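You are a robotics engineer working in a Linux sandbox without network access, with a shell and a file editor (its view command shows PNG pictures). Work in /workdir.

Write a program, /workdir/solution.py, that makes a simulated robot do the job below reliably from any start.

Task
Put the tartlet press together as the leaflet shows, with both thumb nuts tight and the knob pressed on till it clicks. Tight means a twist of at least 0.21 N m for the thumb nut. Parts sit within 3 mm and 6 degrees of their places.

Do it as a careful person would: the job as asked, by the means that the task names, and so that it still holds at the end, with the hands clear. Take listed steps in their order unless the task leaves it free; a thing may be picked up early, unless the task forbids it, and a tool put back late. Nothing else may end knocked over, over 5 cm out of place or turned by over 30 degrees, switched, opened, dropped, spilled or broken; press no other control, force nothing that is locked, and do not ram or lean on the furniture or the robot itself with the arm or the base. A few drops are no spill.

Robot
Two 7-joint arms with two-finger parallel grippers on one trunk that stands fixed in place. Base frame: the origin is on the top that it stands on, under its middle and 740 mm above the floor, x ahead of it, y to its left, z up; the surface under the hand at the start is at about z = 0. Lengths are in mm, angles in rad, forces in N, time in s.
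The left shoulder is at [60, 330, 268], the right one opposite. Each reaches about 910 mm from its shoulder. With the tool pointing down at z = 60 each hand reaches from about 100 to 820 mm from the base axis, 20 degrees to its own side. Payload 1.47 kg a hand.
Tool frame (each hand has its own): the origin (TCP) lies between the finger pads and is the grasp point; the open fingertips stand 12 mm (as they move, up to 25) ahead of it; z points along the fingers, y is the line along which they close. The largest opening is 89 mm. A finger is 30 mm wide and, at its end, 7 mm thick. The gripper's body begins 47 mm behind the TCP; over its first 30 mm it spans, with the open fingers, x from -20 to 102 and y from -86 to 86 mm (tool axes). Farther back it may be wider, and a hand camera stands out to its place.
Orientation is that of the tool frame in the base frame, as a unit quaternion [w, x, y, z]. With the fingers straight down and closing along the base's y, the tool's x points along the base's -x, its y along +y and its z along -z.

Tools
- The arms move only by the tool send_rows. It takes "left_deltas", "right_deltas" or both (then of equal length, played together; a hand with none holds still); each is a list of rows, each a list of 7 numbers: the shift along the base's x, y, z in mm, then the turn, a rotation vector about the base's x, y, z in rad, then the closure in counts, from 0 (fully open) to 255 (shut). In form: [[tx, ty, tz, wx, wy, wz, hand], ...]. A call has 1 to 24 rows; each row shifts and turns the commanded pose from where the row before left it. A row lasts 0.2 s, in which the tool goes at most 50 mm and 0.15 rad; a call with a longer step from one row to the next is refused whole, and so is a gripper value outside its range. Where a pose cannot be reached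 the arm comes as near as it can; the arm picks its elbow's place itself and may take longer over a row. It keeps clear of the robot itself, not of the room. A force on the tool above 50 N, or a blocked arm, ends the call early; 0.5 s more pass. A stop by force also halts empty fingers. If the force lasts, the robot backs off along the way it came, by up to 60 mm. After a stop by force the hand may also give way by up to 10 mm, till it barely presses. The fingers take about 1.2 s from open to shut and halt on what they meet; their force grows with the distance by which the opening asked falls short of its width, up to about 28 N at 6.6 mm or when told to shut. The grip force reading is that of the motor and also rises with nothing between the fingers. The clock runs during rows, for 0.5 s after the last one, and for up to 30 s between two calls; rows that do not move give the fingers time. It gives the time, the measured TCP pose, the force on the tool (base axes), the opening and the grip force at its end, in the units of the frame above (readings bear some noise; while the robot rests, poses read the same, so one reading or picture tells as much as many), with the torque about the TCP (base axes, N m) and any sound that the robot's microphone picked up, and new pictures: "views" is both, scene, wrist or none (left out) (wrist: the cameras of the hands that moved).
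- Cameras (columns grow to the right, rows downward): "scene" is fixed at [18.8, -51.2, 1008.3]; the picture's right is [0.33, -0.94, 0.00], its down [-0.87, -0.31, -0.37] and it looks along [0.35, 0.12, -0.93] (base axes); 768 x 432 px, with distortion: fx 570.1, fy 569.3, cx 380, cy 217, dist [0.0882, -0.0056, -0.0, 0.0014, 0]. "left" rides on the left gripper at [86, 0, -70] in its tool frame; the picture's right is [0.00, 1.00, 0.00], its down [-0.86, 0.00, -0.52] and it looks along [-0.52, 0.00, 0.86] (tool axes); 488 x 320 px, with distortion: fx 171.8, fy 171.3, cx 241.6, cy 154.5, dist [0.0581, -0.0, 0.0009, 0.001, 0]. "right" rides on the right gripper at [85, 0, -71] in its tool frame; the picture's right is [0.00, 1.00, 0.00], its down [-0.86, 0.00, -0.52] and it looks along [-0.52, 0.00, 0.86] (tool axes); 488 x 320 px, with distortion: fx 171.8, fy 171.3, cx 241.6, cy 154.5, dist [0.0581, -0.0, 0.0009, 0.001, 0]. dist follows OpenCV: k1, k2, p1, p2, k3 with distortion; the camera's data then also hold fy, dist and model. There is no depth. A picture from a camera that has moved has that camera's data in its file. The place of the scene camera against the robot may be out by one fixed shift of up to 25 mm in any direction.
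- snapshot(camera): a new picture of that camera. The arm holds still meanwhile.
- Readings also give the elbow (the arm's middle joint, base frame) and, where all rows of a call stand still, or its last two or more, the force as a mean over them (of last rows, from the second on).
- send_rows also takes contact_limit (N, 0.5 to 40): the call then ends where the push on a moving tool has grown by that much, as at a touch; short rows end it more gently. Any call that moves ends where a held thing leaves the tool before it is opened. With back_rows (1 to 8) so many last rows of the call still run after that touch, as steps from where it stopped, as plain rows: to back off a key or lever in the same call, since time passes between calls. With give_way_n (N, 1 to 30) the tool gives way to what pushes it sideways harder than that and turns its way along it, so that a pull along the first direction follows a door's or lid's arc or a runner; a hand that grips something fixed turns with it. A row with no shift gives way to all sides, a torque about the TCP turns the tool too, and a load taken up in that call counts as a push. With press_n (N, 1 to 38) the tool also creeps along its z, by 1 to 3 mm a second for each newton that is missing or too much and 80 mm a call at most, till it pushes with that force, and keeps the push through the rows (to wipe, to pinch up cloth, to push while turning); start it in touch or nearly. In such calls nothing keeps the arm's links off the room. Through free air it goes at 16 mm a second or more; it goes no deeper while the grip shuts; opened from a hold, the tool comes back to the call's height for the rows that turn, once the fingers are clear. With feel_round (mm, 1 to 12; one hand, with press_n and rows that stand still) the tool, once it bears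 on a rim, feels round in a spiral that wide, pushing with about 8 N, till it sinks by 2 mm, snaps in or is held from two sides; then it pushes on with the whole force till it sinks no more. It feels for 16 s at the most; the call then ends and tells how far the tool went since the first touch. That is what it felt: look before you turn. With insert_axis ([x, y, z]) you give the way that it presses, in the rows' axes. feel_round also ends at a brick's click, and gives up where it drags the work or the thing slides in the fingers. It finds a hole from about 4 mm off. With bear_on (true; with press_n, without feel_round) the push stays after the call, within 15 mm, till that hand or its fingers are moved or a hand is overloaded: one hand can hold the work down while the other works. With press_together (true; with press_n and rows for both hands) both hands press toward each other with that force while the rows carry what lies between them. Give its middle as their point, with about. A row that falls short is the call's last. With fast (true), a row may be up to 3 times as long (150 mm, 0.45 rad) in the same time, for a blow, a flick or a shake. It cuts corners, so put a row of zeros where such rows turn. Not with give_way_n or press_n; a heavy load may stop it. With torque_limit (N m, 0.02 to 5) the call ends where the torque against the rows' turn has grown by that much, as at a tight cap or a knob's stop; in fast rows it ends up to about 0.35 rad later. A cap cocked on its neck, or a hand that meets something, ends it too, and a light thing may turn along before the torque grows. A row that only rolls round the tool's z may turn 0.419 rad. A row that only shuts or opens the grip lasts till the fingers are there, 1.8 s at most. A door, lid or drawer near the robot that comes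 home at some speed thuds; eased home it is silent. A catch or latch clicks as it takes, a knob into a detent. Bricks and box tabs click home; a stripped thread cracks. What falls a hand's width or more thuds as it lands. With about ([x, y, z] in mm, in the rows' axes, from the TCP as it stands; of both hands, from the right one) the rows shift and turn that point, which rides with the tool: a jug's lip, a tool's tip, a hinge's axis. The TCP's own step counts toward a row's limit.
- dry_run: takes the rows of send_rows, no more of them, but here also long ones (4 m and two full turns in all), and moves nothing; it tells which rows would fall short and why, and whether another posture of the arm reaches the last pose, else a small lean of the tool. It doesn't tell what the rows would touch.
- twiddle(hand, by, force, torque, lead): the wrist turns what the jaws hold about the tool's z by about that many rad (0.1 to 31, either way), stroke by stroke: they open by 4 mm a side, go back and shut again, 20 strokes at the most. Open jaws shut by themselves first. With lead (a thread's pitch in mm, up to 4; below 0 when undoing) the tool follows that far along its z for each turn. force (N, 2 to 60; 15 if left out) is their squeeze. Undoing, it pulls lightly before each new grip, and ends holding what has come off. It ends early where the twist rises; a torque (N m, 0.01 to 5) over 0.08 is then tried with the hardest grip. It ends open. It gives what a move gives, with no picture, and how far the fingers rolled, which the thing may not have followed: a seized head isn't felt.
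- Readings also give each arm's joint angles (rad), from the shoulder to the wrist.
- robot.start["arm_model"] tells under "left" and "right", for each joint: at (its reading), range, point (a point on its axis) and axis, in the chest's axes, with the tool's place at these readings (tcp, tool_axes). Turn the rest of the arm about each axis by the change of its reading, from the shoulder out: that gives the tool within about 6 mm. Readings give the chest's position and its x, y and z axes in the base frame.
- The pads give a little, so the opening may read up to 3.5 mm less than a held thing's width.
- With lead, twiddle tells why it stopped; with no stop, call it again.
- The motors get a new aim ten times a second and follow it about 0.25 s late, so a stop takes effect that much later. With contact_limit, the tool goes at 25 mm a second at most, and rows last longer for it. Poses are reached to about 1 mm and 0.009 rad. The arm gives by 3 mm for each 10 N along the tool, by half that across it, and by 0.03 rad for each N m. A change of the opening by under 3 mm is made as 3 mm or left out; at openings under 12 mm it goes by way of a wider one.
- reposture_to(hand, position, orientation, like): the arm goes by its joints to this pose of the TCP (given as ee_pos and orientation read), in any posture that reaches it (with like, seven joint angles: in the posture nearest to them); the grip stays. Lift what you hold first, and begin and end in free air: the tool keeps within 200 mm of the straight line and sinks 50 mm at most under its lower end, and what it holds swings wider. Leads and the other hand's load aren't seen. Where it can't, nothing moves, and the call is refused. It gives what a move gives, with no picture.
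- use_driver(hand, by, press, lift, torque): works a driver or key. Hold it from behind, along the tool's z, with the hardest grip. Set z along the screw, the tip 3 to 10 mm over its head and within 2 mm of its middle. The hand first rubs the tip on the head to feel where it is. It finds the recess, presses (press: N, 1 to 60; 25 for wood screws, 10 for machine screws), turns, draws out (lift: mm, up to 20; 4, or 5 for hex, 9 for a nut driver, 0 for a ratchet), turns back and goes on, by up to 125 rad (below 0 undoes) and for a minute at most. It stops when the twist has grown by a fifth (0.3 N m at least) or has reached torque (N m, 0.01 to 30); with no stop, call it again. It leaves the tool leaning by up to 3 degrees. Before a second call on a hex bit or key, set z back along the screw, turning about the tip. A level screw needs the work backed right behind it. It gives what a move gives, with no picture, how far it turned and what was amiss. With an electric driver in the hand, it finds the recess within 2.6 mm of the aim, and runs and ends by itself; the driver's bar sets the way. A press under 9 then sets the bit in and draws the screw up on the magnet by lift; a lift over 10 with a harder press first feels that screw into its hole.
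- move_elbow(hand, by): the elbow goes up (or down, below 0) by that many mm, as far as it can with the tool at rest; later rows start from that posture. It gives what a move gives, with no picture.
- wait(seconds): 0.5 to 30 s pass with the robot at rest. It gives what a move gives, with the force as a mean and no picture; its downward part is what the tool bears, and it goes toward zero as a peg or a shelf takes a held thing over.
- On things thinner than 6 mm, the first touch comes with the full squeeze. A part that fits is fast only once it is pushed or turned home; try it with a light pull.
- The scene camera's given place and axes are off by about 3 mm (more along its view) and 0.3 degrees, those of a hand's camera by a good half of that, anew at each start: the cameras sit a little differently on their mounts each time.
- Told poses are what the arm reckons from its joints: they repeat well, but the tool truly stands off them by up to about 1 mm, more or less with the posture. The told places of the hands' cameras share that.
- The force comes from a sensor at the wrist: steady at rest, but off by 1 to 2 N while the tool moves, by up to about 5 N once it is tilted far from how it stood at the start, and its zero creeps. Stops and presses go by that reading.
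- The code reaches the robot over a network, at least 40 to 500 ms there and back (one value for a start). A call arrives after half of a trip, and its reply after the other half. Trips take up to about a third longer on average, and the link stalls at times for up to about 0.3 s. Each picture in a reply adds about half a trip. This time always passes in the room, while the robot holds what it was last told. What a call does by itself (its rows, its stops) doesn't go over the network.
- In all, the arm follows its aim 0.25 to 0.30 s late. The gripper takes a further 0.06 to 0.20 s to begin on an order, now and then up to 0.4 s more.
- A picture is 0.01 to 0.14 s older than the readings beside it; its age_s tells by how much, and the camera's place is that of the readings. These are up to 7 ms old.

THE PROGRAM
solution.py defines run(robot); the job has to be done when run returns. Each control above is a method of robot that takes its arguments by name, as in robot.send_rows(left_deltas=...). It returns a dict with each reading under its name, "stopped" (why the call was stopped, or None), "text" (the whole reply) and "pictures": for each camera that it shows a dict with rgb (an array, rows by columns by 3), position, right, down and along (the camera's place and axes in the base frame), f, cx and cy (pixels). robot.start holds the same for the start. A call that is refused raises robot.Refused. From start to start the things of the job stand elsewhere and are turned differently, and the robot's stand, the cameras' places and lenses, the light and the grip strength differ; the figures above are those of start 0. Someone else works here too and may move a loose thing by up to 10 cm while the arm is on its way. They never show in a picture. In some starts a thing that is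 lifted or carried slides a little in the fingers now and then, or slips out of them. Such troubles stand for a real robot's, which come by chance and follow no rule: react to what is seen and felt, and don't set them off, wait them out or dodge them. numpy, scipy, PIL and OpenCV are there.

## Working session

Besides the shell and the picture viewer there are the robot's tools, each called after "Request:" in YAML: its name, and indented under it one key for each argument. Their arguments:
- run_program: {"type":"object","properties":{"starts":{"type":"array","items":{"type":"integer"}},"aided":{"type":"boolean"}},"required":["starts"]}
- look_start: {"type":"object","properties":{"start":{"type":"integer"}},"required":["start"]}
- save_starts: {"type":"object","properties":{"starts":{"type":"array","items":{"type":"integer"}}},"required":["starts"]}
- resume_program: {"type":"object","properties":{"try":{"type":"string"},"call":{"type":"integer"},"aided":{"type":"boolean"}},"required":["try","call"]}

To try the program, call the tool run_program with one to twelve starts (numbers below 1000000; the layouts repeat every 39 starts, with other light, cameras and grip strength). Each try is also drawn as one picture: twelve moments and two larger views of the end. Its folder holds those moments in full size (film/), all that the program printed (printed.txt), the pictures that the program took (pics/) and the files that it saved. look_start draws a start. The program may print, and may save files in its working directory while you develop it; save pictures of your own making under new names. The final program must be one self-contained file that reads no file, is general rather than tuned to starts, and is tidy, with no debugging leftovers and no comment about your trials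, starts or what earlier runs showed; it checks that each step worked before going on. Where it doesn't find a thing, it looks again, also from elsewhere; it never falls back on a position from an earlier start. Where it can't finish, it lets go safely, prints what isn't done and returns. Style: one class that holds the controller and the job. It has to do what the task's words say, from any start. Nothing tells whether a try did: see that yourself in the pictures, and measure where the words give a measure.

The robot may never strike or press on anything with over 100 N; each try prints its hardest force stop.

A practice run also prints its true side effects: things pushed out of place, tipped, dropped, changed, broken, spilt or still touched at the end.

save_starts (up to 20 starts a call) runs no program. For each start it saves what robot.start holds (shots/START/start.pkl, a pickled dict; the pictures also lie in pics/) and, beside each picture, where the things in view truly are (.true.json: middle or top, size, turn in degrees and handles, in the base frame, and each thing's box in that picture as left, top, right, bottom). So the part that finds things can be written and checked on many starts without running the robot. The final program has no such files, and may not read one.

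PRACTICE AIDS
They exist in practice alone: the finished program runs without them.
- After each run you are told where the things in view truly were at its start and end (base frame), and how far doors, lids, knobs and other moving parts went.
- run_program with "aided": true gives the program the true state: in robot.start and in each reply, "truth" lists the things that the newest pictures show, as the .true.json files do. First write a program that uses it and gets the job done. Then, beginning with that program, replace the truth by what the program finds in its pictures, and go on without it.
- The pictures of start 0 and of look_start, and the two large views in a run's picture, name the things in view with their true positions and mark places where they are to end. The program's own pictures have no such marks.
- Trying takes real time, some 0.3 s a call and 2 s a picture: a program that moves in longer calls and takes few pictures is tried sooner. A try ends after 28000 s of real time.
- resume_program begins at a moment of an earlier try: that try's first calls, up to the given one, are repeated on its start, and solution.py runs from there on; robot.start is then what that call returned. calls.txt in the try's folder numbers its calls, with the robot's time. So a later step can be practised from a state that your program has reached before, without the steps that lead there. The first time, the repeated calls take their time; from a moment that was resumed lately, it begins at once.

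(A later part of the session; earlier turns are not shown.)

```bash
cd /workdir; sed -n 1,420p dev/job.py
```

```text
# The job

SLEEVES = ('sleeve 1', 'sleeve 2')
STEPS = ('die', 'tin', 'punch', *SLEEVES, 'bridge', 'nut 1', 'nut 2', 'bush', 'ring', 'knob')
SOUGHT = ('base', *(name for name in STEPS if name not in SLEEVES), *SLEEVES)  # the least distinct last
FITS = {  # width at the grip, height of the fingertips on the part, of its foot as it meets the press and when home
    kind: SimpleNamespace(width=width, tip=tip, entry=entry, home=home) for kind, (width, tip, entry, home) in dict(
        die=(58, 9, 28, 21), tin=(54, 14.5, 46, 33), punch=(10, 72, 56, 35), sleeve=(19.4, 52, 134, 21),
        bridge=(34, 2.5, 153, 101), nut=(28.4, 2.5, 134, 117), bush=(30, 13.5, 153, 105), ring=(24, 2.5, 153, 128.5),
        knob=(42, 14, 153, 139)).items()}
ASIDES = dict(bridge=(0, 20, -20, 36, -36), punch=(0, -26, 15), sleeve=(0, -18, -34))  # where to take a long part
PARKED = np.array([0, -0.3, 0, 0.6, 0, 0.9, 0])
LEANS = (-0.62, 1.1)  # how far a hand can lean near the table
CAMERA = np.array([85.0, 0.0, -70.0])  # about where a hand's camera sits, in the tool frame
MIDDLE = np.array([320.0, 0.0, 0.0])  # of the room that both hands work in
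OPEN = 88.8
RACK_TOP = 12.0
NUT_TWIST = 0.3
SURE = 0.35


def kind_of(name):
    return name.split()[0]


def tool_for(held, p, R):
    """The tool pose that brings a held part to the pose (p, R)."""
    axes = R @ held.R.T
    return p - axes @ held.p, axes


def above(floor, p, R, width):
    """Tool positions, raised where the fingertips would touch the floor."""
    lowest = p[:, 2] + R[:, 2, 2] * fingertip(width) - 15 * np.abs(R[:, 2, 0])
    return p + np.maximum(floor + 2.5 - lowest, 0)[:, None] * UP


def grasp_poses(part, yaw, lean):
    """Tool poses that have a part's axis between the pads."""
    fit, R = FITS[part.kind], pointing_down(yaw, lean)
    pad = np.c_[-np.clip(20 * lean, -8, 8), 0 * lean, np.full(len(lean), fingertip(fit.width) - 4)]
    return above(floor_of(part), part.p + part.R[:, 2] * (fit.tip + 4) - apply(R, pad), R, fit.width), R


def gripped(part, p, R):
    """A part in the frame of the tool at (p, R), once the pads have squared it up, unless they take it askew."""
    axis = R.T @ part.R[:, 2]
    if abs(axis[1]) > 0.4:
        return thing_at(part.kind, R.T @ (part.p - p), R.T @ part.R)
    return thing_at(part.kind, R.T @ (part.p - p) * (1, 0, 1), rot_y(np.arctan2(axis[0], axis[2])))


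def plain_hold(kind):
    """A part in the frame of a tool that has taken it straight from above."""
    part = thing_at(kind, (0, 0, 0))
    (p,), (R,) = grasp_poses(part, np.zeros(1), np.zeros(1))
    return gripped(part, p, R)


def lean_for(held):
    """The lean of the hand at which a held part is upright."""
    return wrap(np.pi - np.arctan2(held.R[0, 2], held.R[2, 2]) - np.mean(LEANS)) + np.mean(LEANS)


def opening_for(kind):
    return max(FITS[kind].width + 18, 36)


def has_moved(thing, before, by):
    return norm(thing.p - before.p) > by or norm(thing.R - before.R) > by / 60


class PressBuilder:
    """Finds the parts, plans the arms' moves round them and fits one part after the other."""

    def __init__(self, robot):
        self.robot, self.readings = robot, robot.start
        self.random = np.random.default_rng(0)
        self.hand, self.step, self.troubles = 'left', STEPS[0], 0
        self.way = UP  # out of the hand's last approach, for each mm of height
        self.closure = {hand: 0 for hand in SIDE}
        self.mounts = {hand: [] for hand in SIDE}  # measures of where each camera sits on its hand
        self.woods = {hand: [] for hand in SIDE}  # measures of the table's hue in each camera
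        self.things = {}  # what stands on the table, by name
        self.lost = {}  # where each thing that has to be searched for was last
        self.trusted = None  # a part that was found again just where it had seemed to be missing
        self.tried = []  # the approaches made in this step
        self.fitted = []  # the names of the parts on the press
        self.fast = set()  # the nuts that are tight and the knob once it has clicked
        self.held, self.width = None, 0.0  # the part in the fingers, in the tool frame, and their opening on it
        self.misses = 0  # how often it has not gone in
        self.facing = UP  # the way that its top pointed when it was set down
        self.sheet = None  # the front of the leaflet
        self.votes = np.zeros(TABLE.shape[:2])  # of all views, on where there is wood
        self.bare = self.votes > 0  # the largest patch of it
        self.overviews = []  # the views in which the things were first sought
        self.unseen = []  # a solid that stands for all that hasn't been found yet
        self.room_at_start = np.vstack([self.both_arms(), *((*p, 190) for p in SHOULDER.values())])
        self.dead_ends = set()  # a part's name with a hand that found no way to its place
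        self.clicked = self.slid = False

    # Moving

    def reading(self, name, hand=None):
        return np.array(self.readings[f'{hand or self.hand}_{name}'], float)

    def pose(self, hand=None):
        w, x, y, z = self.reading('orientation', hand)
        return self.reading('ee_pos', hand), Rotation.from_quat([x, y, z, w]).as_matrix()

    def command(self, control, **arguments):
        """Calls a control of the robot and tells whether it ended at a limit that was asked for."""
        self.readings = control(**arguments)
        stopped = self.readings['stopped'] or ''
        self.clicked |= 'snap' in str(self.readings.get('heard'))
        if self.held and ('left the tool' in stopped or self.reading('gripper_width') < self.width - 3):
            self.held = None
            self.lost[self.step] = self.pose()[0]
            raise RuntimeError('the part slipped out of the fingers')
        if stopped and 'asked' not in stopped and 'feel_round' not in arguments:
            raise RuntimeError(stopped)
        return bool(stopped)

    def rows(self, count, shift=(0, 0, 0), turn=(0, 0, 0), **options):
        """Sends `count` like rows; tells whether a limit ended them."""
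        row = [*map(float, shift), *map(float, turn), self.closure[self.hand]]
        for done in range(0, count, 24):
            if self.command(self.robot.send_rows, **{f'{self.hand}_deltas': [row] * min(24, count - done)}, **options):
                return True
        return False

    def move(self, p, R=None, step=40.0, **options):
        """Takes the tool straight to a pose; tells whether a limit ended the move."""
        here, axes = self.pose()
        turn = np.zeros(3) if R is None else turn_between(axes, R)
        count = int(max(1, np.ceil(norm(p - here) / step), np.ceil(norm(turn) / 0.12)))
        return self.rows(count, (p - here) / count, turn / count, **options)

    def settle(self, p, R):
        """Takes the tool to a pose and corrects what it falls short by."""
        for _ in range(3):
            self.move(p, R, step=25)
            here, axes = self.pose()
            if norm(here - p) < 0.45 and norm(axes - R) < 0.009:
                break
        if norm(here - p) > 2.5:
            raise RuntimeError('the arm fell short of its aim')

    def lower_to(self, p, R=None):
        """Lowers the hand to a pose, or nearly if it touches something there; gives the height that it stays above."""
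        if not self.move(p, R, step=5, contact_limit=4):
            return 0
        short = self.pose()[0][2] - p[2]
        if short > 5:
            raise RuntimeError('the fingers met something on their way down')
        return short + 1

    def rise(self, height):
        """Lifts the TCP to a height by the way that it came down, gently at first."""
        distance = height - self.pose()[0][2]
        if distance > 1:
            steps = np.diff(np.minimum([0, 4, 12, *range(30, int(distance) + 36, 35)], distance))
            rows = [[*map(float, step * self.way), 0, 0, 0, self.closure[self.hand]] for step in steps if step > 0]
            self.command(self.robot.send_rows, **{f'{self.hand}_deltas': rows})

    def get_clear(self):
        """Lifts the hand off its work, as far as there is room."""
        (p, R), opening = self.pose(), self.reading('gripper_width')
        heights = np.arange(0, 131, 10)
        room = clearances(np.tile(p, (14, 1)), R[None], opening, TRUNK, np.outer(heights, self.way))
        self.rise(min(p[2] + heights[room >= min(room[0], 5)].max(), 240))

    def grip(self, opening):
        self.closure[self.hand] = int(np.clip(round((OPEN - opening) / 0.35), 0, 255))
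        self.rows(1)

    def let_go(self):
        self.held = None
        self.grip(self.width + 11)

    # The room as it is known

    def on_press(self, name, height=None, base=None):
        """A part as it sits on the press, or with its foot at another height."""
        base, kind = base or self.things['base'], kind_of(name)
        x = {'1': POST_X, '2': -POST_X}.get(name[-1], 0)
        return thing_at(kind, base.p + base.R @ (x, 0, FITS[kind].home if height is None else height), base.R)

    def whole(self, thing):
        """A thing with all that is fitted to it."""
        if thing.kind != 'base':
            return thing
        return joined(thing, [self.on_press(name, base=thing) for name in self.fitted])

    def in_hand(self):
        """The held part in the base frame."""
        p, R = self.pose()
        return thing_at(self.held.kind, p + R @ self.held.p, R @ self.held.R)

    def scenery(self, *without):
        """The solids of all that stands on the table, but for the things named."""
        things = [thing for name, thing in self.things.items() if name not in without]
        things += [self.on_press(name) for name in self.fitted if name not in without and 'base' not in without]
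        solids = [s for thing in things for s in solids_of(thing)]
        solids += [plate_of(thing) for thing in things if thing.kind == 'base']
        return solids + ([leaflet_behind(self.sheet)] if self.sheet else [])

    def both_arms(self):
        """The centres and radii of the balls of both arms as they stand."""
        arms = [arm_balls(hand, self.reading('joint angles', hand), hand_balls(self.reading('gripper_width', hand)))
                for hand in SIDE]
        return np.vstack([np.c_[centres, radii] for centres, radii, _ in arms])

    def tool_balls(self, hand):
        balls = hand_balls(self.reading('gripper_width', hand))
        return np.vstack([balls, balls_of(self.held)]) if self.held and hand == self.hand else balls

    def arm_solids(self, hand, q):
        centres, radii, _ = arm_balls(hand, q, self.tool_balls(hand))
        return [solid(c, (r, r, r), rounded=3, pad=BODY_MARGIN) for c, r in zip(centres, radii) if r > 12]

    def obstacles(self, hand, without=None, other_parked=False):
        """All that an arm has to keep clear of, but for the part named."""
        other, solids = OTHER[hand], TRUNK + self.fence() + self.unseen + self.scenery(without)
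        if other_parked:
            return solids + [pillar(*SHOULDER[other][:2], 60, 220, 900, BODY_MARGIN)]
        return solids + self.arm_solids(other, self.reading('joint angles', other))

    def fence(self):
        """Solids that hold whatever stands round the table, and the wall.

        That is behind the leaflet, beyond the table's wood and clear of the arms as they started."""
        table = np.vstack([TABLE[self.bare], *SHOULDER.values()])
        sides = rot_z(np.radians(cv2.minAreaRect(np.float32(table[:, :2]))[2]) + YAWS[::6])
        walls = rot_z(heading(self.sheet.R[:, 1]) + np.linspace(-0.44, 0.44, 7) if self.sheet else YAWS)

        def edge(axes):
            return np.percentile(table @ axes[:, 0], 99)

        def known_room(axes):
            return max(edge(axes), (self.room_at_start @ (*axes[:, 0], 1)).max() - 10)

        return ([slab_beyond(edge(axes) + 140, axes, 300, below=True) for axes in sides]
                + [slab_beyond(known_room(axes), axes, 1600) for axes in walls])

    def free_spots(self, radius):
        """Bare places on the table, those in easy reach of both arms first."""
        spots = TABLE[::4, ::4][ndimage.distance_transform_edt(self.bare)[::4, ::4] * CELL > 0.6 * radius]
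        spots = spots[gaps(self.obstacles(self.hand, other_parked=True), spots + 20 * UP, radius) > 0]
        variety = self.random.uniform(0, 40 + 40 * self.troubles, len(spots))
        return spots[np.argsort(norm(spots - MIDDLE, axis=1) + variety)]

    # Getting the arms about

    def route(self, hand, goal, **limits):
        start = self.reading('joint angles', hand)
        return route(hand, start, goal, self.tool_balls(hand), self.obstacles(hand), self.random, **limits)

    def travel(self, hand, goal):
        """Takes an arm to a posture by a clear way; tells whether there was one."""
        for piece in (1.1, 0.6, 0.3):
            q = self.reading('joint angles', hand)
            path = self.route(hand, goal, tries=250, headroom=120) or self.route(hand, goal)
            if path is None:
                return False
            stops = []
            for a, b in zip([q] + path, path):
                widest = (np.abs(b - a) * (1, 1, 1, 1, 1, 1, 0.35)).max()
                stops += list(np.linspace(a, b, int(widest / piece) + 2)[1:])
            try:
                if all(self.reposture(hand, stop) for stop in stops):
                    return True
            except self.robot.Refused:
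                continue
        return False

    def reposture(self, hand, q):
        p, R = link_frames(hand, q)[7]
        self.command(self.robot.reposture_to, hand=hand, position=p.tolist(), like=q.tolist(),
                     orientation=np.roll(Rotation.from_matrix(R).as_quat(), 1).tolist())
        return np.abs(self.reading('joint angles', hand) - q).max() < 0.35

    def park(self, hand, plans=()):
        """Stands an arm upright, out of the way of the other arm's best plan; tells whether it could."""
        q, solids = self.reading('joint angles', hand), self.obstacles(hand)
        goals = np.tile(PARKED, (29, 1))
        goals[:, 0], goals[:, 6] = np.linspace(-2.8, 2.8, 29), np.clip(q[6], -2.5, 2.5)
        goals = np.vstack([goals, q]) if self.pose(hand)[0][2] > 950 else goals
        if plans:
            plan = min(plans, key=lambda plan: plan.cost)
            solids += [s for posture in (plan.q, plan.top) for s in self.arm_solids(plan.hand, posture)]
        gap = arm_clearance(hand, goals, self.tool_balls(hand), solids)
        cost = np.abs(goals - q).max(1) + np.abs(goals[:, 0] - q[0]) - np.minimum(gap, 50) / 6
        return any((goal == q).all() or self.travel(hand, goal) for goal in goals[np.argsort(cost)[:4]])

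    def go_to_start_of(self, plans):
        """Goes to the upper end of the best of a hand's approaches that can be got to; gives that approach, or None."""
        if not plans or not self.park(OTHER[plans[0].hand], plans):
            return None
        self.hand = hand = plans[0].hand
        self.way = UP
        tops, q = np.array([plan.top for plan in plans]), self.reading('joint angles')
        gap = arm_clearance(hand, tops, self.tool_balls(hand), self.obstacles(hand))
        cost = np.array([plan.cost for plan in plans]) + norm((tops - q) * JOINT_SWEEP, axis=1) / 700 + 10 * (gap < 0)
        for old in self.tried:
            cost += [3 * (norm(plan.p - old.p) < 8 and norm(plan.R - old.R) < 0.7) for plan in plans]
        roundabout, failures = np.zeros(len(plans), bool), 0
        while failures < 5:
            best = (cost + 2.5 * roundabout).argmin()
            alike = np.abs(tops - tops[best]).max(1)
            if not roundabout[best] and not self.route(hand, tops[best], tries=0):
                roundabout |= alike < 0.4
            elif self.travel(hand, tops[best]) and self.can_descend(plans[best]):
                self.way = plans[best].way
                if plans[best].rise:
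                    self.tried.append(plans[best])
                return plans[best]
            else:
                cost[alike < 0.6] += 20
                failures += 1
        return None

    def can_descend(self, plan):
        rows = [[*map(float, -plan.rise / 4 * plan.way), 0, 0, 0, self.closure[self.hand]]] * 4
        return not plan.rise or 'fall short' not in self.robot.dry_run(**{f'{self.hand}_deltas': rows})['text']

    def by_cost(self, choices):
        """The hands' sets of approaches that aren't empty, the best first; a change of hands costs a little."""
        return sorted(filter(None, choices),
                      key=lambda plans: min(plan.cost for plan in plans) + 1.2 * (plans[0].hand != self.hand))

    # Looking

    def look(self, hand=None, picture=None):
        """The view from a hand's camera. Its open fingers, which are in the picture, tell where it sits on the hand."""
        hand = hand or self.hand
        p, R = self.pose(hand)
        view = view_of(picture or self.robot.snapshot(camera=hand)['pictures'][hand], p + R @ CAMERA, self.woods[hand])
        self.woods[hand].append(view.wood)
        if self.reading('gripper_width', hand) > OPEN - 0.5:
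            fingers = align([view], thing_at('fingers', p, R), np.c_[R.T * 8, np.zeros((3, 3))])[0]
            self.mounts[hand].append(CAMERA + R.T @ (p - fingers.p))
        view.eye = p + R @ np.median(self.mounts[hand] or [CAMERA], 0)
        view.robot = TRUNK + [solid(centre, (r, r, r), rounded=3) for *centre, r in self.both_arms()
                              if norm(view.eye - centre) > r + 22]
        if self.held:
            self.follow_held(view)
            view.robot += solids_of(self.in_hand())
        self.votes += wood_votes(view)
        patches = ndimage.label(self.votes > 0)[0]
        self.bare = patches == 1 + np.bincount(patches.ravel(), minlength=2)[1:].argmax()
        return view

    def follow_held(self, view):
        """Notes how the part in the fingers has slid or tipped."""
        (p, R), part, view.blockers = self.pose(), self.in_hand(), view.robot
        tip = 0.1 * R[:, 1]
        motions = [(*R[:, 0] * 3, 0, 0, 0), (*R[:, 2] * 11, 0, 0, 0), (*np.cross(tip, part.p - p - 18 * R[:, 2]), *tip)]
        seen, strength = align([view], part, motions, 0.06)
        if strength > 0.45 and has_moved(seen, part, 2.2):
            self.held = gripped(seen, p, R)

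    def look_round(self, place, height, distances, lean=0.4):
        """Views from look-outs over the table, on all sides of a place, with the camera turned toward it."""
        first = self.random.uniform(0, 2 * np.pi)
        for k, distance in enumerate(distances):
            away = first + 2.4 * k
            p = np.r_[place[:2], height] + rot_z(away)[:, 0] * distance
            R = pointing_down(away + np.pi + np.linspace(-1.2, 1.2, 7), lean)
            if (norm(TABLE[self.bare][:, :2] - p[:2], axis=1).min(initial=np.inf) > 110
                    or hidden(TRUNK, p + R[3] @ CAMERA, place * (1, 1, 0) + 8 * (CORNERS + UP)).any()):
                continue
            choices = (approaches(hand, np.tile(p, (7, 1)), R, OPEN, self.obstacles(hand, other_parked=True), 0, 0)
                       for hand in ([self.hand] if self.held else SIDE))
            choices = self.by_cost([plan for plan in plans if plan.cost < 1] for plans in choices)
            if choices and self.go_to_start_of(choices[0]):
                if not self.held:
                    self.grip(OPEN)
                yield self.look()

    def look_everywhere(self, place, height, count):
        """Views, each aimed at a patch of the table which those before haven't shown well, the nearest first."""
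        need = np.ones(TABLE.shape[:2])
        for _ in range(count):
            on_table = ndimage.distance_transform_edt(~self.bare) * CELL < 60
            wanted = need * on_table * (gaps(TRUNK + self.scenery(), TABLE + 10 * UP, 10) > 0)
            worth = np.sqrt(np.abs(wanted * ndimage.uniform_filter(wanted, 3)))
            aim = TABLE.reshape(-1, 3)[np.argmax(worth / (150 + norm(TABLE - place * (1, 1, 0), axis=-1)))]
            need[norm(TABLE - aim, axis=-1) < 40] *= 0.5
            view = next(self.look_round(aim, height, 130 * np.sqrt(np.arange(0.5, 8))), None)
            if view:
                need[shown_well(view, view.robot + self.scenery())] *= 0.15
                yield view

    def finds(self, view, name, floor, tilts=(0,)):
        """All that looks like a thing in a view, lying on a floor at one of the tilts."""
        kind, solids = kind_of(name), view.robot + self.scenery(name, 'rack')
        view.blockers = view.robot + self.scenery(name)
        if floor == PLATE_TOP:
            masked = covered(view, [s for s in solids if s.centre[2] > floor + 4])
            masked |= ~covered(view, [plate_of(self.things['base'])])
        else:
            masked = covered(view, solids)
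        low, high = LIGHTNESS.get(kind, (-9, 9))
        found = (placed([view], self.whole(thing), 14) for thing in guesses(view, kind, floor, tilts, masked))
        return [find for find in found if find.shown > 0.75 and find.sureness > SURE + 0.05
                and (low < find.light < high or (kind == 'tin' and not is_upright(find.thing)))]

    def note(self, name, thing, view):
        """Keeps a thing's pose; the press keeps its ends and a nut its faces, though they look alike."""
        swapped = name == 'base' and name in self.things and thing.R[:, 0] @ self.things[name].R[:, 0] < 0
        thing = thing_at(thing.kind, thing.p, thing.R @ HALF_TURN if swapped else thing.R)
        if name == self.step and thing.kind == 'nut' and thing.R[:, 2] @ self.facing < -0.2:
            thing = turned_over(thing)
        thing.seen_from = norm(thing.p - view.eye)
        self.things[name] = thing

    def locate(self, name, view, least_shown):
```

```bash
cd /workdir; sed -n 420,875p dev/job.py
```

```text
    def locate(self, name, view, least_shown):
        """Looks for a thing where it was, then for one standing elsewhere; gives False if it is seen to be gone."""
        known, view.blockers = self.things.get(name), view.robot + self.scenery(name)
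        if known:
            distance = norm(known.p - view.eye)
            if distance > 650 or edges_in(view, self.whole(known))[3] < least_shown:
                return True
            find = placed([view], self.whole(known), 10)
            if find.match > SURE:
                if distance < max(known.seen_from, 350):
                    self.note(name, find.thing, view)
                return True
            if not is_upright(known):
                return False
        finds = self.finds(view, name, known.p[2] if known else RACK_TOP * (name in SLEEVES))
        if finds:
            self.note(name, max(finds, key=lambda find: find.sureness).thing, view)
        return bool(finds)

    def take_stock(self, view, but=None):
        """Corrects the places of the loose things that a view shows, and looks in it for those not yet found."""
        for name in SOUGHT:
            if name != but and name not in self.fitted:
                self.locate(name, view, 0.75)
        pair = [sleeve for sleeve in map(self.things.get, SLEEVES) if sleeve and abs(sleeve.p[2] - RACK_TOP) < 1]
        if len(pair) == 2:
            way = pair[0].p - pair[1].p
            if abs(norm(way) - 80) < 10:
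                self.things['rack'] = thing_at('rack', pair[1].p * (1, 1, 0) + way / 2, rot_z(heading(way)))
            elif 'rack' not in self.things:
                for name in SLEEVES:
                    del self.things[name]

    def take_in(self, *views):
        """Looks for the leaflet and the parts in new views; tells whether all are found by now."""
        self.overviews = self.overviews[-11:] + list(views)
        self.sheet = find_sheet(self.overviews) or self.sheet
        self.unseen = [solid((0, 0, 0), (2000, 2000, 140 if self.sheet else 280), below=True)]
        for view in views:
            self.take_stock(view)
        return self.sheet and all(name in self.things for name in (*SOUGHT, 'rack'))

    def look_from_start(self):
        views = [self.look(hand, self.robot.start['pictures'][hand]) for hand in SIDE]
        for hand in SIDE:
            self.hand = hand
            self.rise(340)
            views.append(self.look())
        self.take_in(*views)

    def survey(self):
        """Looks about, with the hands kept high, till the leaflet and all the parts are found."""
        for hand in SIDE:
            if self.park(hand):
                self.look(hand)
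        centre = self.things['base'].p if 'base' in self.things else MIDDLE
        for view in chain(self.look_round(centre, 360, (100, 170, 220)), self.look_everywhere(centre, 340, 30)):
            if self.take_in(view) and len(self.overviews) > 5:
                break
        missing = [name for name in SOUGHT if name not in self.things]
        if missing:
            raise RuntimeError(f'not found: {", ".join(missing)}')
        self.unseen = []

    def sweep_for(self, name):
        """Views in which to seek a lost thing, with the floors that it may lie on: first the table, then the press."""
        place = self.lost[name]
        for view in chain(self.look_round(place, 300, [85]), self.look_everywhere(place, 300, 30)):
            yield view, {0, RACK_TOP * (name in SLEEVES)}
        for view in self.look_round(self.things['base'].p, 280, range(60, 240, 30)) if name != 'base' else ():
            yield view, {PLATE_TOP}

    def search(self, name):
        """Finds a thing that is lost, and makes out from three more sides how it lies."""
        place, tilts = self.lost[name], RESTS[kind_of(name)]
        over_press = name != 'base' and norm((place - self.on_press(name).p)[:2]) < 50
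        for view, floors in self.sweep_for(name):
            if over_press and self.is_home(name, view):
                del self.lost[name]
                return self.fitted.append(name)
            finds = [find for floor in floors for find in self.finds(view, name, floor, tilts)]
            if finds:
                break
        else:
            self.troubles += 6
            raise RuntimeError(f'the {name} was not found')
        views = [view]
        self.note(name, max(finds, key=lambda find: find.sureness).thing, view)
        height = 280 if self.held or name == 'base' else 170
        for view in self.look_round(self.things[name].p, height, range(200, 60, -12), 0.65):
            more = [find for floor in floors for find in self.finds(view, name, floor, tilts)]
            views, finds = views + [view] * bool(more), finds + more
            if len(views) == 4:
                break
        views = views[-3:]
        best = max((placed(views, find.thing, 14) for find in finds), key=lambda find: find.evidence)
        if name != 'base' and len(views) > 1:
            propped = placed(views, placed(views, best.thing, 10, propped=True).thing, 4, propped=True)
            if floor_of(propped.thing) > -2.5 and propped.evidence > (1 + 0.3 / (1 + self.troubles)) * best.evidence:
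                best = propped
        if best.sureness < SURE:
            raise RuntimeError(f'the {name} could not be made out')
        self.note(name, best.thing, views[-1])
        self.trusted = name if name != 'base' and norm(best.thing.p - place) < 15 else None
        del self.lost[name]

    def is_home(self, name, view):
        view.blockers = view.robot + self.scenery(name)
        find = placed([view], self.on_press(name), 3)
        least = 0.55 if name == 'punch' else 0.3  # the empty tin is a little like the punch's head
        return find.shown > 0.6 and find.sureness > least

    def check(self, name, view, planned):
        """Makes sure that a thing is still about where it was planned for."""
        if not self.locate(name, view, 0.1) and name != self.trusted:
            self.lost[name] = planned.p
            raise RuntimeError(f'the {name} is not where it was')
        if has_moved(self.things[name], planned, 12):
            raise RuntimeError(f'the {name} has moved')

    # Choosing grasps

    def grasp_plans(self, hand, name, part, leans=(0,), least=70, slant=0, askew=False):
        """Approaches for taking a part; one that has fallen over is best taken so that the hand can stand it up."""
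        along = part.R[:, 0 if part.kind == 'bridge' else 2]
        yaws = YAWS if is_spun(part) or askew else heading(along) + np.array([0, np.pi])
        p, R = grasp_poses(part, *(a.ravel() for a in np.meshgrid(yaws, leans)))
        opening, solids, plans = opening_for(part.kind), self.obstacles(hand, name, other_parked=True), []
        for aside, up in [(0, 0)] if is_spun(part) else product(ASIDES.get(part.kind, [0]), (0, 3)):
            for plan in approaches(hand, p + aside * along + up * UP, R, opening, solids, least, 190, slant):
                lean = lean_for(gripped(part, plan.p, plan.R))
                plan.cost += 15 * abs(lean - np.clip(lean, *LEANS)) + 2 * abs(plan.R[2, 0]) + abs(aside) / 6 + up
                plans.append(plan)
        return plans

    def fit_plans(self, hand, name, held):
        """Approaches for bringing a part home on the press."""
        fit, home = FITS[held.kind], self.on_press(name)
        turns = home.R @ rot_z(np.array([0, np.pi])) if held.kind == 'bridge' else rot_z(YAWS)
        solids = self.obstacles(hand, name, other_parked=True)
        least = max(fit.entry + 18, 150) - fit.home
        plans = approaches(hand, *tool_for(held, home.p, turns), fit.width + 11, solids, least, least + 40)
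        if held.kind == 'nut' and plans:
            spans = free_turn(hand, np.array([plan.q for plan in plans]), home.p, fit.width + 11, solids, -1)
            for plan, span in zip(plans, spans):
                plan.cost += 8 / (span + 0.4)
            plans = [plan for plan, span in zip(plans, spans) if span > 0.7]
        return plans

    def ways_to_fit(self, name):
        """The approaches of each hand that can fit a part; a hand that has found no way before is the last choice."""
        fits = {hand: self.fit_plans(hand, name, plain_hold(kind_of(name))) for hand in SIDE}
        fits = {hand: plans for hand, plans in fits.items() if plans}
        if not fits:
            raise RuntimeError('no hand reaches its place on the press')
        return {hand: plans for hand, plans in fits.items() if (name, hand) not in self.dead_ends} or fits

    def ways_to_take(self, name):
        """Sets of grasps for a part, the best first: those from which a hand can go on to fit it, then any."""
        part, direct = self.things[name], []
        for hand, fits in self.ways_to_fit(name).items() if is_upright(part) else ():
            direct.append(self.grasp_plans(hand, name, part))
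            for plan in direct[-1]:
                plan.cost += min(norm((plan.top - fit.top) * JOINT_SWEEP) / 700 + fit.cost for fit in fits)
        yield from self.by_cost(direct)
        some, all_leans = (-0.58, -0.3, 0, 0.3, 0.6, 0.95), np.linspace(-0.7, 1.1, 13)
        for leans, least, slant in ((some, 70, 0), (all_leans, 70, 1), (all_leans, 25, 0)):
            yield from self.by_cost(self.grasp_plans(hand, name, part, leans, least, slant) for hand in SIDE)
            if leans is some and not is_spun(part) and part.kind not in ASIDES:
                yield from self.by_cost(self.grasp_plans(hand, name, part, leans, least, askew=True) for hand in SIDE)

    # Handling the parts

    def take(self, name):
        """Takes a part off the table, looking at it again on the way down."""
        planned, fit, opening = self.things[name], FITS[kind_of(name)], opening_for(kind_of(name))
        plan = next(filter(None, map(self.go_to_start_of, self.ways_to_take(name))), None)
        if not plan:
            self.lost[name] = planned.p
            raise RuntimeError('no hand reaches the part')
        self.grip(opening)

        def grasp(height=0):
            part = self.things[name]
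            turn = part.R @ planned.R.T
            return part.p + turn @ (plan.p + height * plan.way - planned.p), turn @ plan.R

        view = self.look()
        self.take_stock(view, but=name)
        self.check(name, view, planned)
        if clearances(*(a[None] for a in grasp()), opening, self.scenery(name), plan.rise * plan.way) < -1.5:
            raise RuntimeError('something is in the way of the hand')
        for _ in range(4):
            before = self.things[name]
            self.settle(*grasp(min(45, plan.rise)))
            self.check(name, self.look(), planned)
            if not has_moved(self.things[name], before, 3):
                break
        self.settle(*grasp(min(45, plan.rise)))
        short = self.lower_to(*grasp())
        self.check(name, self.look(), planned)
        self.settle(*grasp(short))
        self.grip(fit.width - 4.5 if name == 'tin' and is_upright(planned) else 0)
        self.width, self.misses = self.reading('gripper_width'), 0
        if not (fit.width - 3.5 < self.width < fit.width + 4 if is_upright(planned) else self.width > 6):
            self.grip(opening)
            self.lost[name] = planned.p
            raise RuntimeError('the fingers did not close on the part')
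        self.held, self.facing = gripped(self.things.pop(name), *self.pose()), UP
        self.rise(plan.p[2] + plan.rise)

    def set_down(self, name):
        """Sets the held part down, as upright as can be, on a free spot from where a hand can take it to the press."""
        self.look()
        kind, lean = self.held.kind, lean_for(self.held)
        leans = np.unique(np.clip(lean, *np.outer(LEANS, (1, 1.15, 1.3, 1.45))))
        axes = pointing_down(*(a.ravel() for a in np.meshgrid(YAWS, leans)))
        solids = self.obstacles(self.hand, other_parked=True)
        hands = [hand for hand in SIDE
                 if self.fit_plans(hand, name, plain_hold(kind)) and (name, hand) not in self.dead_ends]

        def poses(spot, R):
            feet = np.array([resting(thing_at(kind, spot, tilt), 0).p for tilt in R @ self.held.R])
            return above(0, feet - R @ self.held.p, R, self.width)

        for spot in self.free_spots(110 if kind == 'bridge' else 70)[:40]:
            plans = approaches(self.hand, poses(spot, axes), axes, self.width + 11, solids, 70, 150)
            for plan in plans:
                plan.cost += 15 * abs(np.arctan2(plan.R[2, 0], -plan.R[2, 2]) - lean)
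            if plans and (not hands or any(self.grasp_plans(hand, name, thing_at(kind, spot)) for hand in hands)):
                plan = self.go_to_start_of(plans)
                if plan:
                    break
        else:
            raise RuntimeError('there is no free spot for the part')
        self.look()
        p, = poses(spot, plan.R[None])
        self.move(p + 16 * UP, plan.R)
        self.move(p - 10 * UP, step=2, contact_limit=3)
        part = self.in_hand()
        self.things[name] = thing_at(kind, part.p * (1, 1, 0), rot_z(heading(part.R[:, 0])))
        self.facing = part.R[:, 2]
        if not is_upright(part) or abs(lean) > 0.7 or self.misses:
            self.lost[name] = part.p
            self.troubles += 1
        self.let_go()
        self.rise(plan.p[2] + plan.rise)

    def fit(self, name):
        """Brings the held part to its place on the press and lets it go; sets it down if it needs a new grasp."""
        fit, planned = FITS[self.held.kind], self.things['base']
        if self.held.R[2, 2] > -0.98 or self.misses > 1:
            return self.set_down(name)
        plan = self.go_to_start_of(self.fit_plans(self.hand, name, self.held))
        if not plan:
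            self.dead_ends.add((name, self.hand))
            return self.set_down(name)
        axes = planned.R.T @ plan.R @ self.held.R

        def pose_at(height):
            return tool_for(self.held, self.on_press(name, height).p, self.things['base'].R @ axes)

        self.check('base', self.look(), planned)
        self.move(*pose_at(fit.entry + 9))
        self.check('base', self.look(), planned)
        self.settle(*pose_at(fit.entry + 5))
        self.insert(fit)
        if name == 'die':
            self.make_room()
        self.fitted.append(name)
        if self.held.kind != 'nut':
            self.let_go()
        self.fasten(name)
        self.rise(plan.p[2] + plan.rise)

    def insert(self, fit):
        """Lowers the held part till it bears where it should, feeling round for the way in where it stops short."""
        kind, down = self.held.kind, dict(press_n=6, insert_axis=[0, 0, -1])
        end = POST_TOP - 2 if kind == 'nut' else fit.home
        # Where the part has slid up in the fingers, they bear first and it drops the rest of the way.
        drop = 0 if kind in ('nut', 'knob') else max(plain_hold(kind).p[2] - self.held.p[2], 0)
        led_in = max(min(fit.entry, POST_TOP) - 9, end - 6)
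        self.move(self.pose()[0] + (led_in - self.in_hand().p[2]) * UP, step=2.5, contact_limit=4)

        def short():
            return self.in_hand().p[2] - drop - end

        for _ in range(8):
            before = short()
            if before < (5 if kind == 'knob' else 3.2):
                return
            self.rows(int(min(before + drop, 70) / 3) + 3, give_way_n=2, **down)
            if short() > before - 1:
                self.rows(2, feel_round=5, **down)
                if short() > before - 1:
                    break
        if short() > 9:  # less than that, with no way further in, is a part that has slid out in the fingers
            self.misses += 1
            raise RuntimeError('the part does not go in')

    def make_room(self):
        """Slides the press a little, by the die in its seat, if a post is too near a column for a hand to get in."""
        base, start = self.things['base'], self.pose()[0]
        posts = [self.on_press(sleeve).p for sleeve in SLEEVES]
        away = min(((post - shoulder) * (1, 1, 0) for post, shoulder in product(posts, SHOULDER.values())), key=norm)
        if norm(away) > 155 or self.slid:
            return
        others = np.vstack([balls_of(thing) for thing in self.things.values() if thing is not base])
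        for shift in 46 * rot_z(np.array([0, 0.25, -0.25, 0.5, -0.5, 0.75, -0.75])) @ away / norm(away):
            if gaps(solids_of(thing_at('base', base.p + shift, base.R)), others[:, :3], others[:, 3]).min() > 4:
                self.slid = True
                for _ in range(2):
                    self.move(start + shift, step=3)
                base.p += (self.pose()[0] - start) * (1, 1, 0)
                return

    def fasten(self, name):
        if name == 'knob':
            self.press_knob()
        elif kind_of(name) == 'nut':
            self.screw_down(name)

    def fasten_again(self, name):
        """Goes back to a nut or to the knob, which is on the press but not yet fast."""
        planned = self.things['base']
        plan = next(filter(None, map(self.go_to_start_of, self.by_cost(self.ways_to_fit(name).values()))), None)
        if not plan:
            raise RuntimeError('no hand finds a way to the press')
        self.grip(FITS[kind_of(name)].width + 11)
        self.check('base', self.look(), planned)
        p = plan.p + self.on_press(name).p - self.on_press(name, base=planned).p
        self.settle(p + 32 * UP, plan.R)
        if name != 'knob':
            self.lower_to(p + 3 * UP)
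            self.grip(0)
            if self.reading('gripper_width') < FITS['nut'].width - 4:
                self.fitted.remove(name)
                self.lost[name] = p
                raise RuntimeError('the nut is not on its post')
        self.fasten(name)
        self.rise(plan.p[2] + plan.rise)

    def screw_down(self, name):
        """Turns the nut that is in the fingers, stroke by stroke, till it stands a firm twist, and opens them.

        A nut that is the wrong way up sinks without taking the thread; it is pulled off again and kept hold of."""
        home, solids, opening = self.on_press(name).p, self.obstacles(self.hand, name), FITS['nut'].width + 10
        low = home + UP * (plain_hold('nut').p[2] + 3)
        self.held, turned = None, 0

        def swing(way, **options):
            angle = max(free_turn(self.hand, self.reading('joint angles')[None], home, opening, solids, way)[0], 0.1)
            count = int(np.ceil(angle / (0.4 if norm(self.pose()[1][:2, 2]) < 0.02 else 0.145) - 1e-6))
            return angle, self.rows(count, turn=way * UP * angle / count, **options)

        try:
            while turned < 75:
                if self.rows(5, turn=-UP * 0.02, torque_limit=NUT_TWIST):
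                    return self.fast.add(name)
                angle, tight = swing(-1, torque_limit=NUT_TWIST, press_n=4, insert_axis=[0, 0, -1])
                if tight and self.rows(5, turn=-UP * 0.02, torque_limit=NUT_TWIST):
                    return self.fast.add(name)
                doubtful = turned > 55 or (not turned and self.pose()[0][2] < low[2] - 1)
                turned += max(angle, 0.9)
                self.grip(opening)
                swing(1)
                self.move(low, pointing_down(heading(self.pose()[1][:, 1]) + np.pi / 2), step=8)
                self.grip(0)
                if doubtful and not self.move(low + 10 * UP, step=1, contact_limit=4):
                    self.fitted.remove(name)
                    self.held = turned_over(gripped(self.on_press(name, FITS['nut'].home + 10), *self.pose()))
                    self.width = self.reading('gripper_width')
                    raise RuntimeError('the nut is the wrong way up')
            raise RuntimeError('the nut does not get tight')
        finally:
            if not self.held:
                self.grip(opening)

    def press_knob(self):
        """Pushes on the knob with the shut fingers, harder and harder till it clicks."""
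        top = self.on_press('knob', FITS['knob'].home + 35 + fingertip(0)).p
        self.rise(top[2] + 18)
        self.grip(0)
        self.move(top + UP * 12)
        self.move(top - UP * 4, step=2, contact_limit=4)
        for force in (12, 18, 24, 30, 36):
            self.rows(4, press_n=force)
            if self.clicked:
                return self.fast.add('knob')
        raise RuntimeError('the knob does not click')

    # The steps

    def advance(self, name):
        """Does the next thing toward fitting a part; tells whether it is seen to be done."""
        if self.unseen:
            self.survey()
        elif self.lost:
            self.search('base' if 'base' in self.lost else name)
        elif self.held:
            self.fit(name)
        elif name not in self.fitted:
            self.take(name)
        elif kind_of(name) in ('nut', 'knob') and name not in self.fast:
            self.fasten_again(name)
        else:
            view = self.look()
            self.check('base', view, self.things['base'])
            if self.is_home(name, view):
                return True
            self.fitted.remove(name)
            self.lost[name] = self.on_press(name).p
        return False

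    def do_step(self, name):
        self.step, self.troubles, self.tried, clear = name, 0, [], True
        for _ in range(70):
            try:
                if not clear:
                    clear = True
                    self.get_clear()
                if self.advance(name):
                    return
            except (RuntimeError, self.robot.Refused) as trouble:
                print(f'{name}: {trouble}')
                self.troubles, clear = self.troubles + 1, False
                if self.troubles > 20:
                    break
        raise RuntimeError(f'the {name} could not be fitted')

    def withdraw(self):
        """Sets down what is still held and takes the hand away."""
        for _ in range(3):
            try:
                self.get_clear()
                if self.held:
                    self.set_down(self.step)
                self.park(self.hand)
                return
            except (RuntimeError, self.robot.Refused) as trouble:
                print(f'Withdrawing: {trouble}')
        if self.held:
            self.move(self.pose()[0] * (1, 1, 0), step=5, contact_limit=4)
            self.let_go()
            self.get_clear()

    def run(self):
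        done = 0
        try:
            self.look_from_start()
            for name in STEPS:
                self.do_step(name)
                done += 1
        except (RuntimeError, self.robot.Refused) as trouble:
            print(f'Stopped: {trouble}. Not done: {", ".join(STEPS[done:])}.')
        self.withdraw()
```

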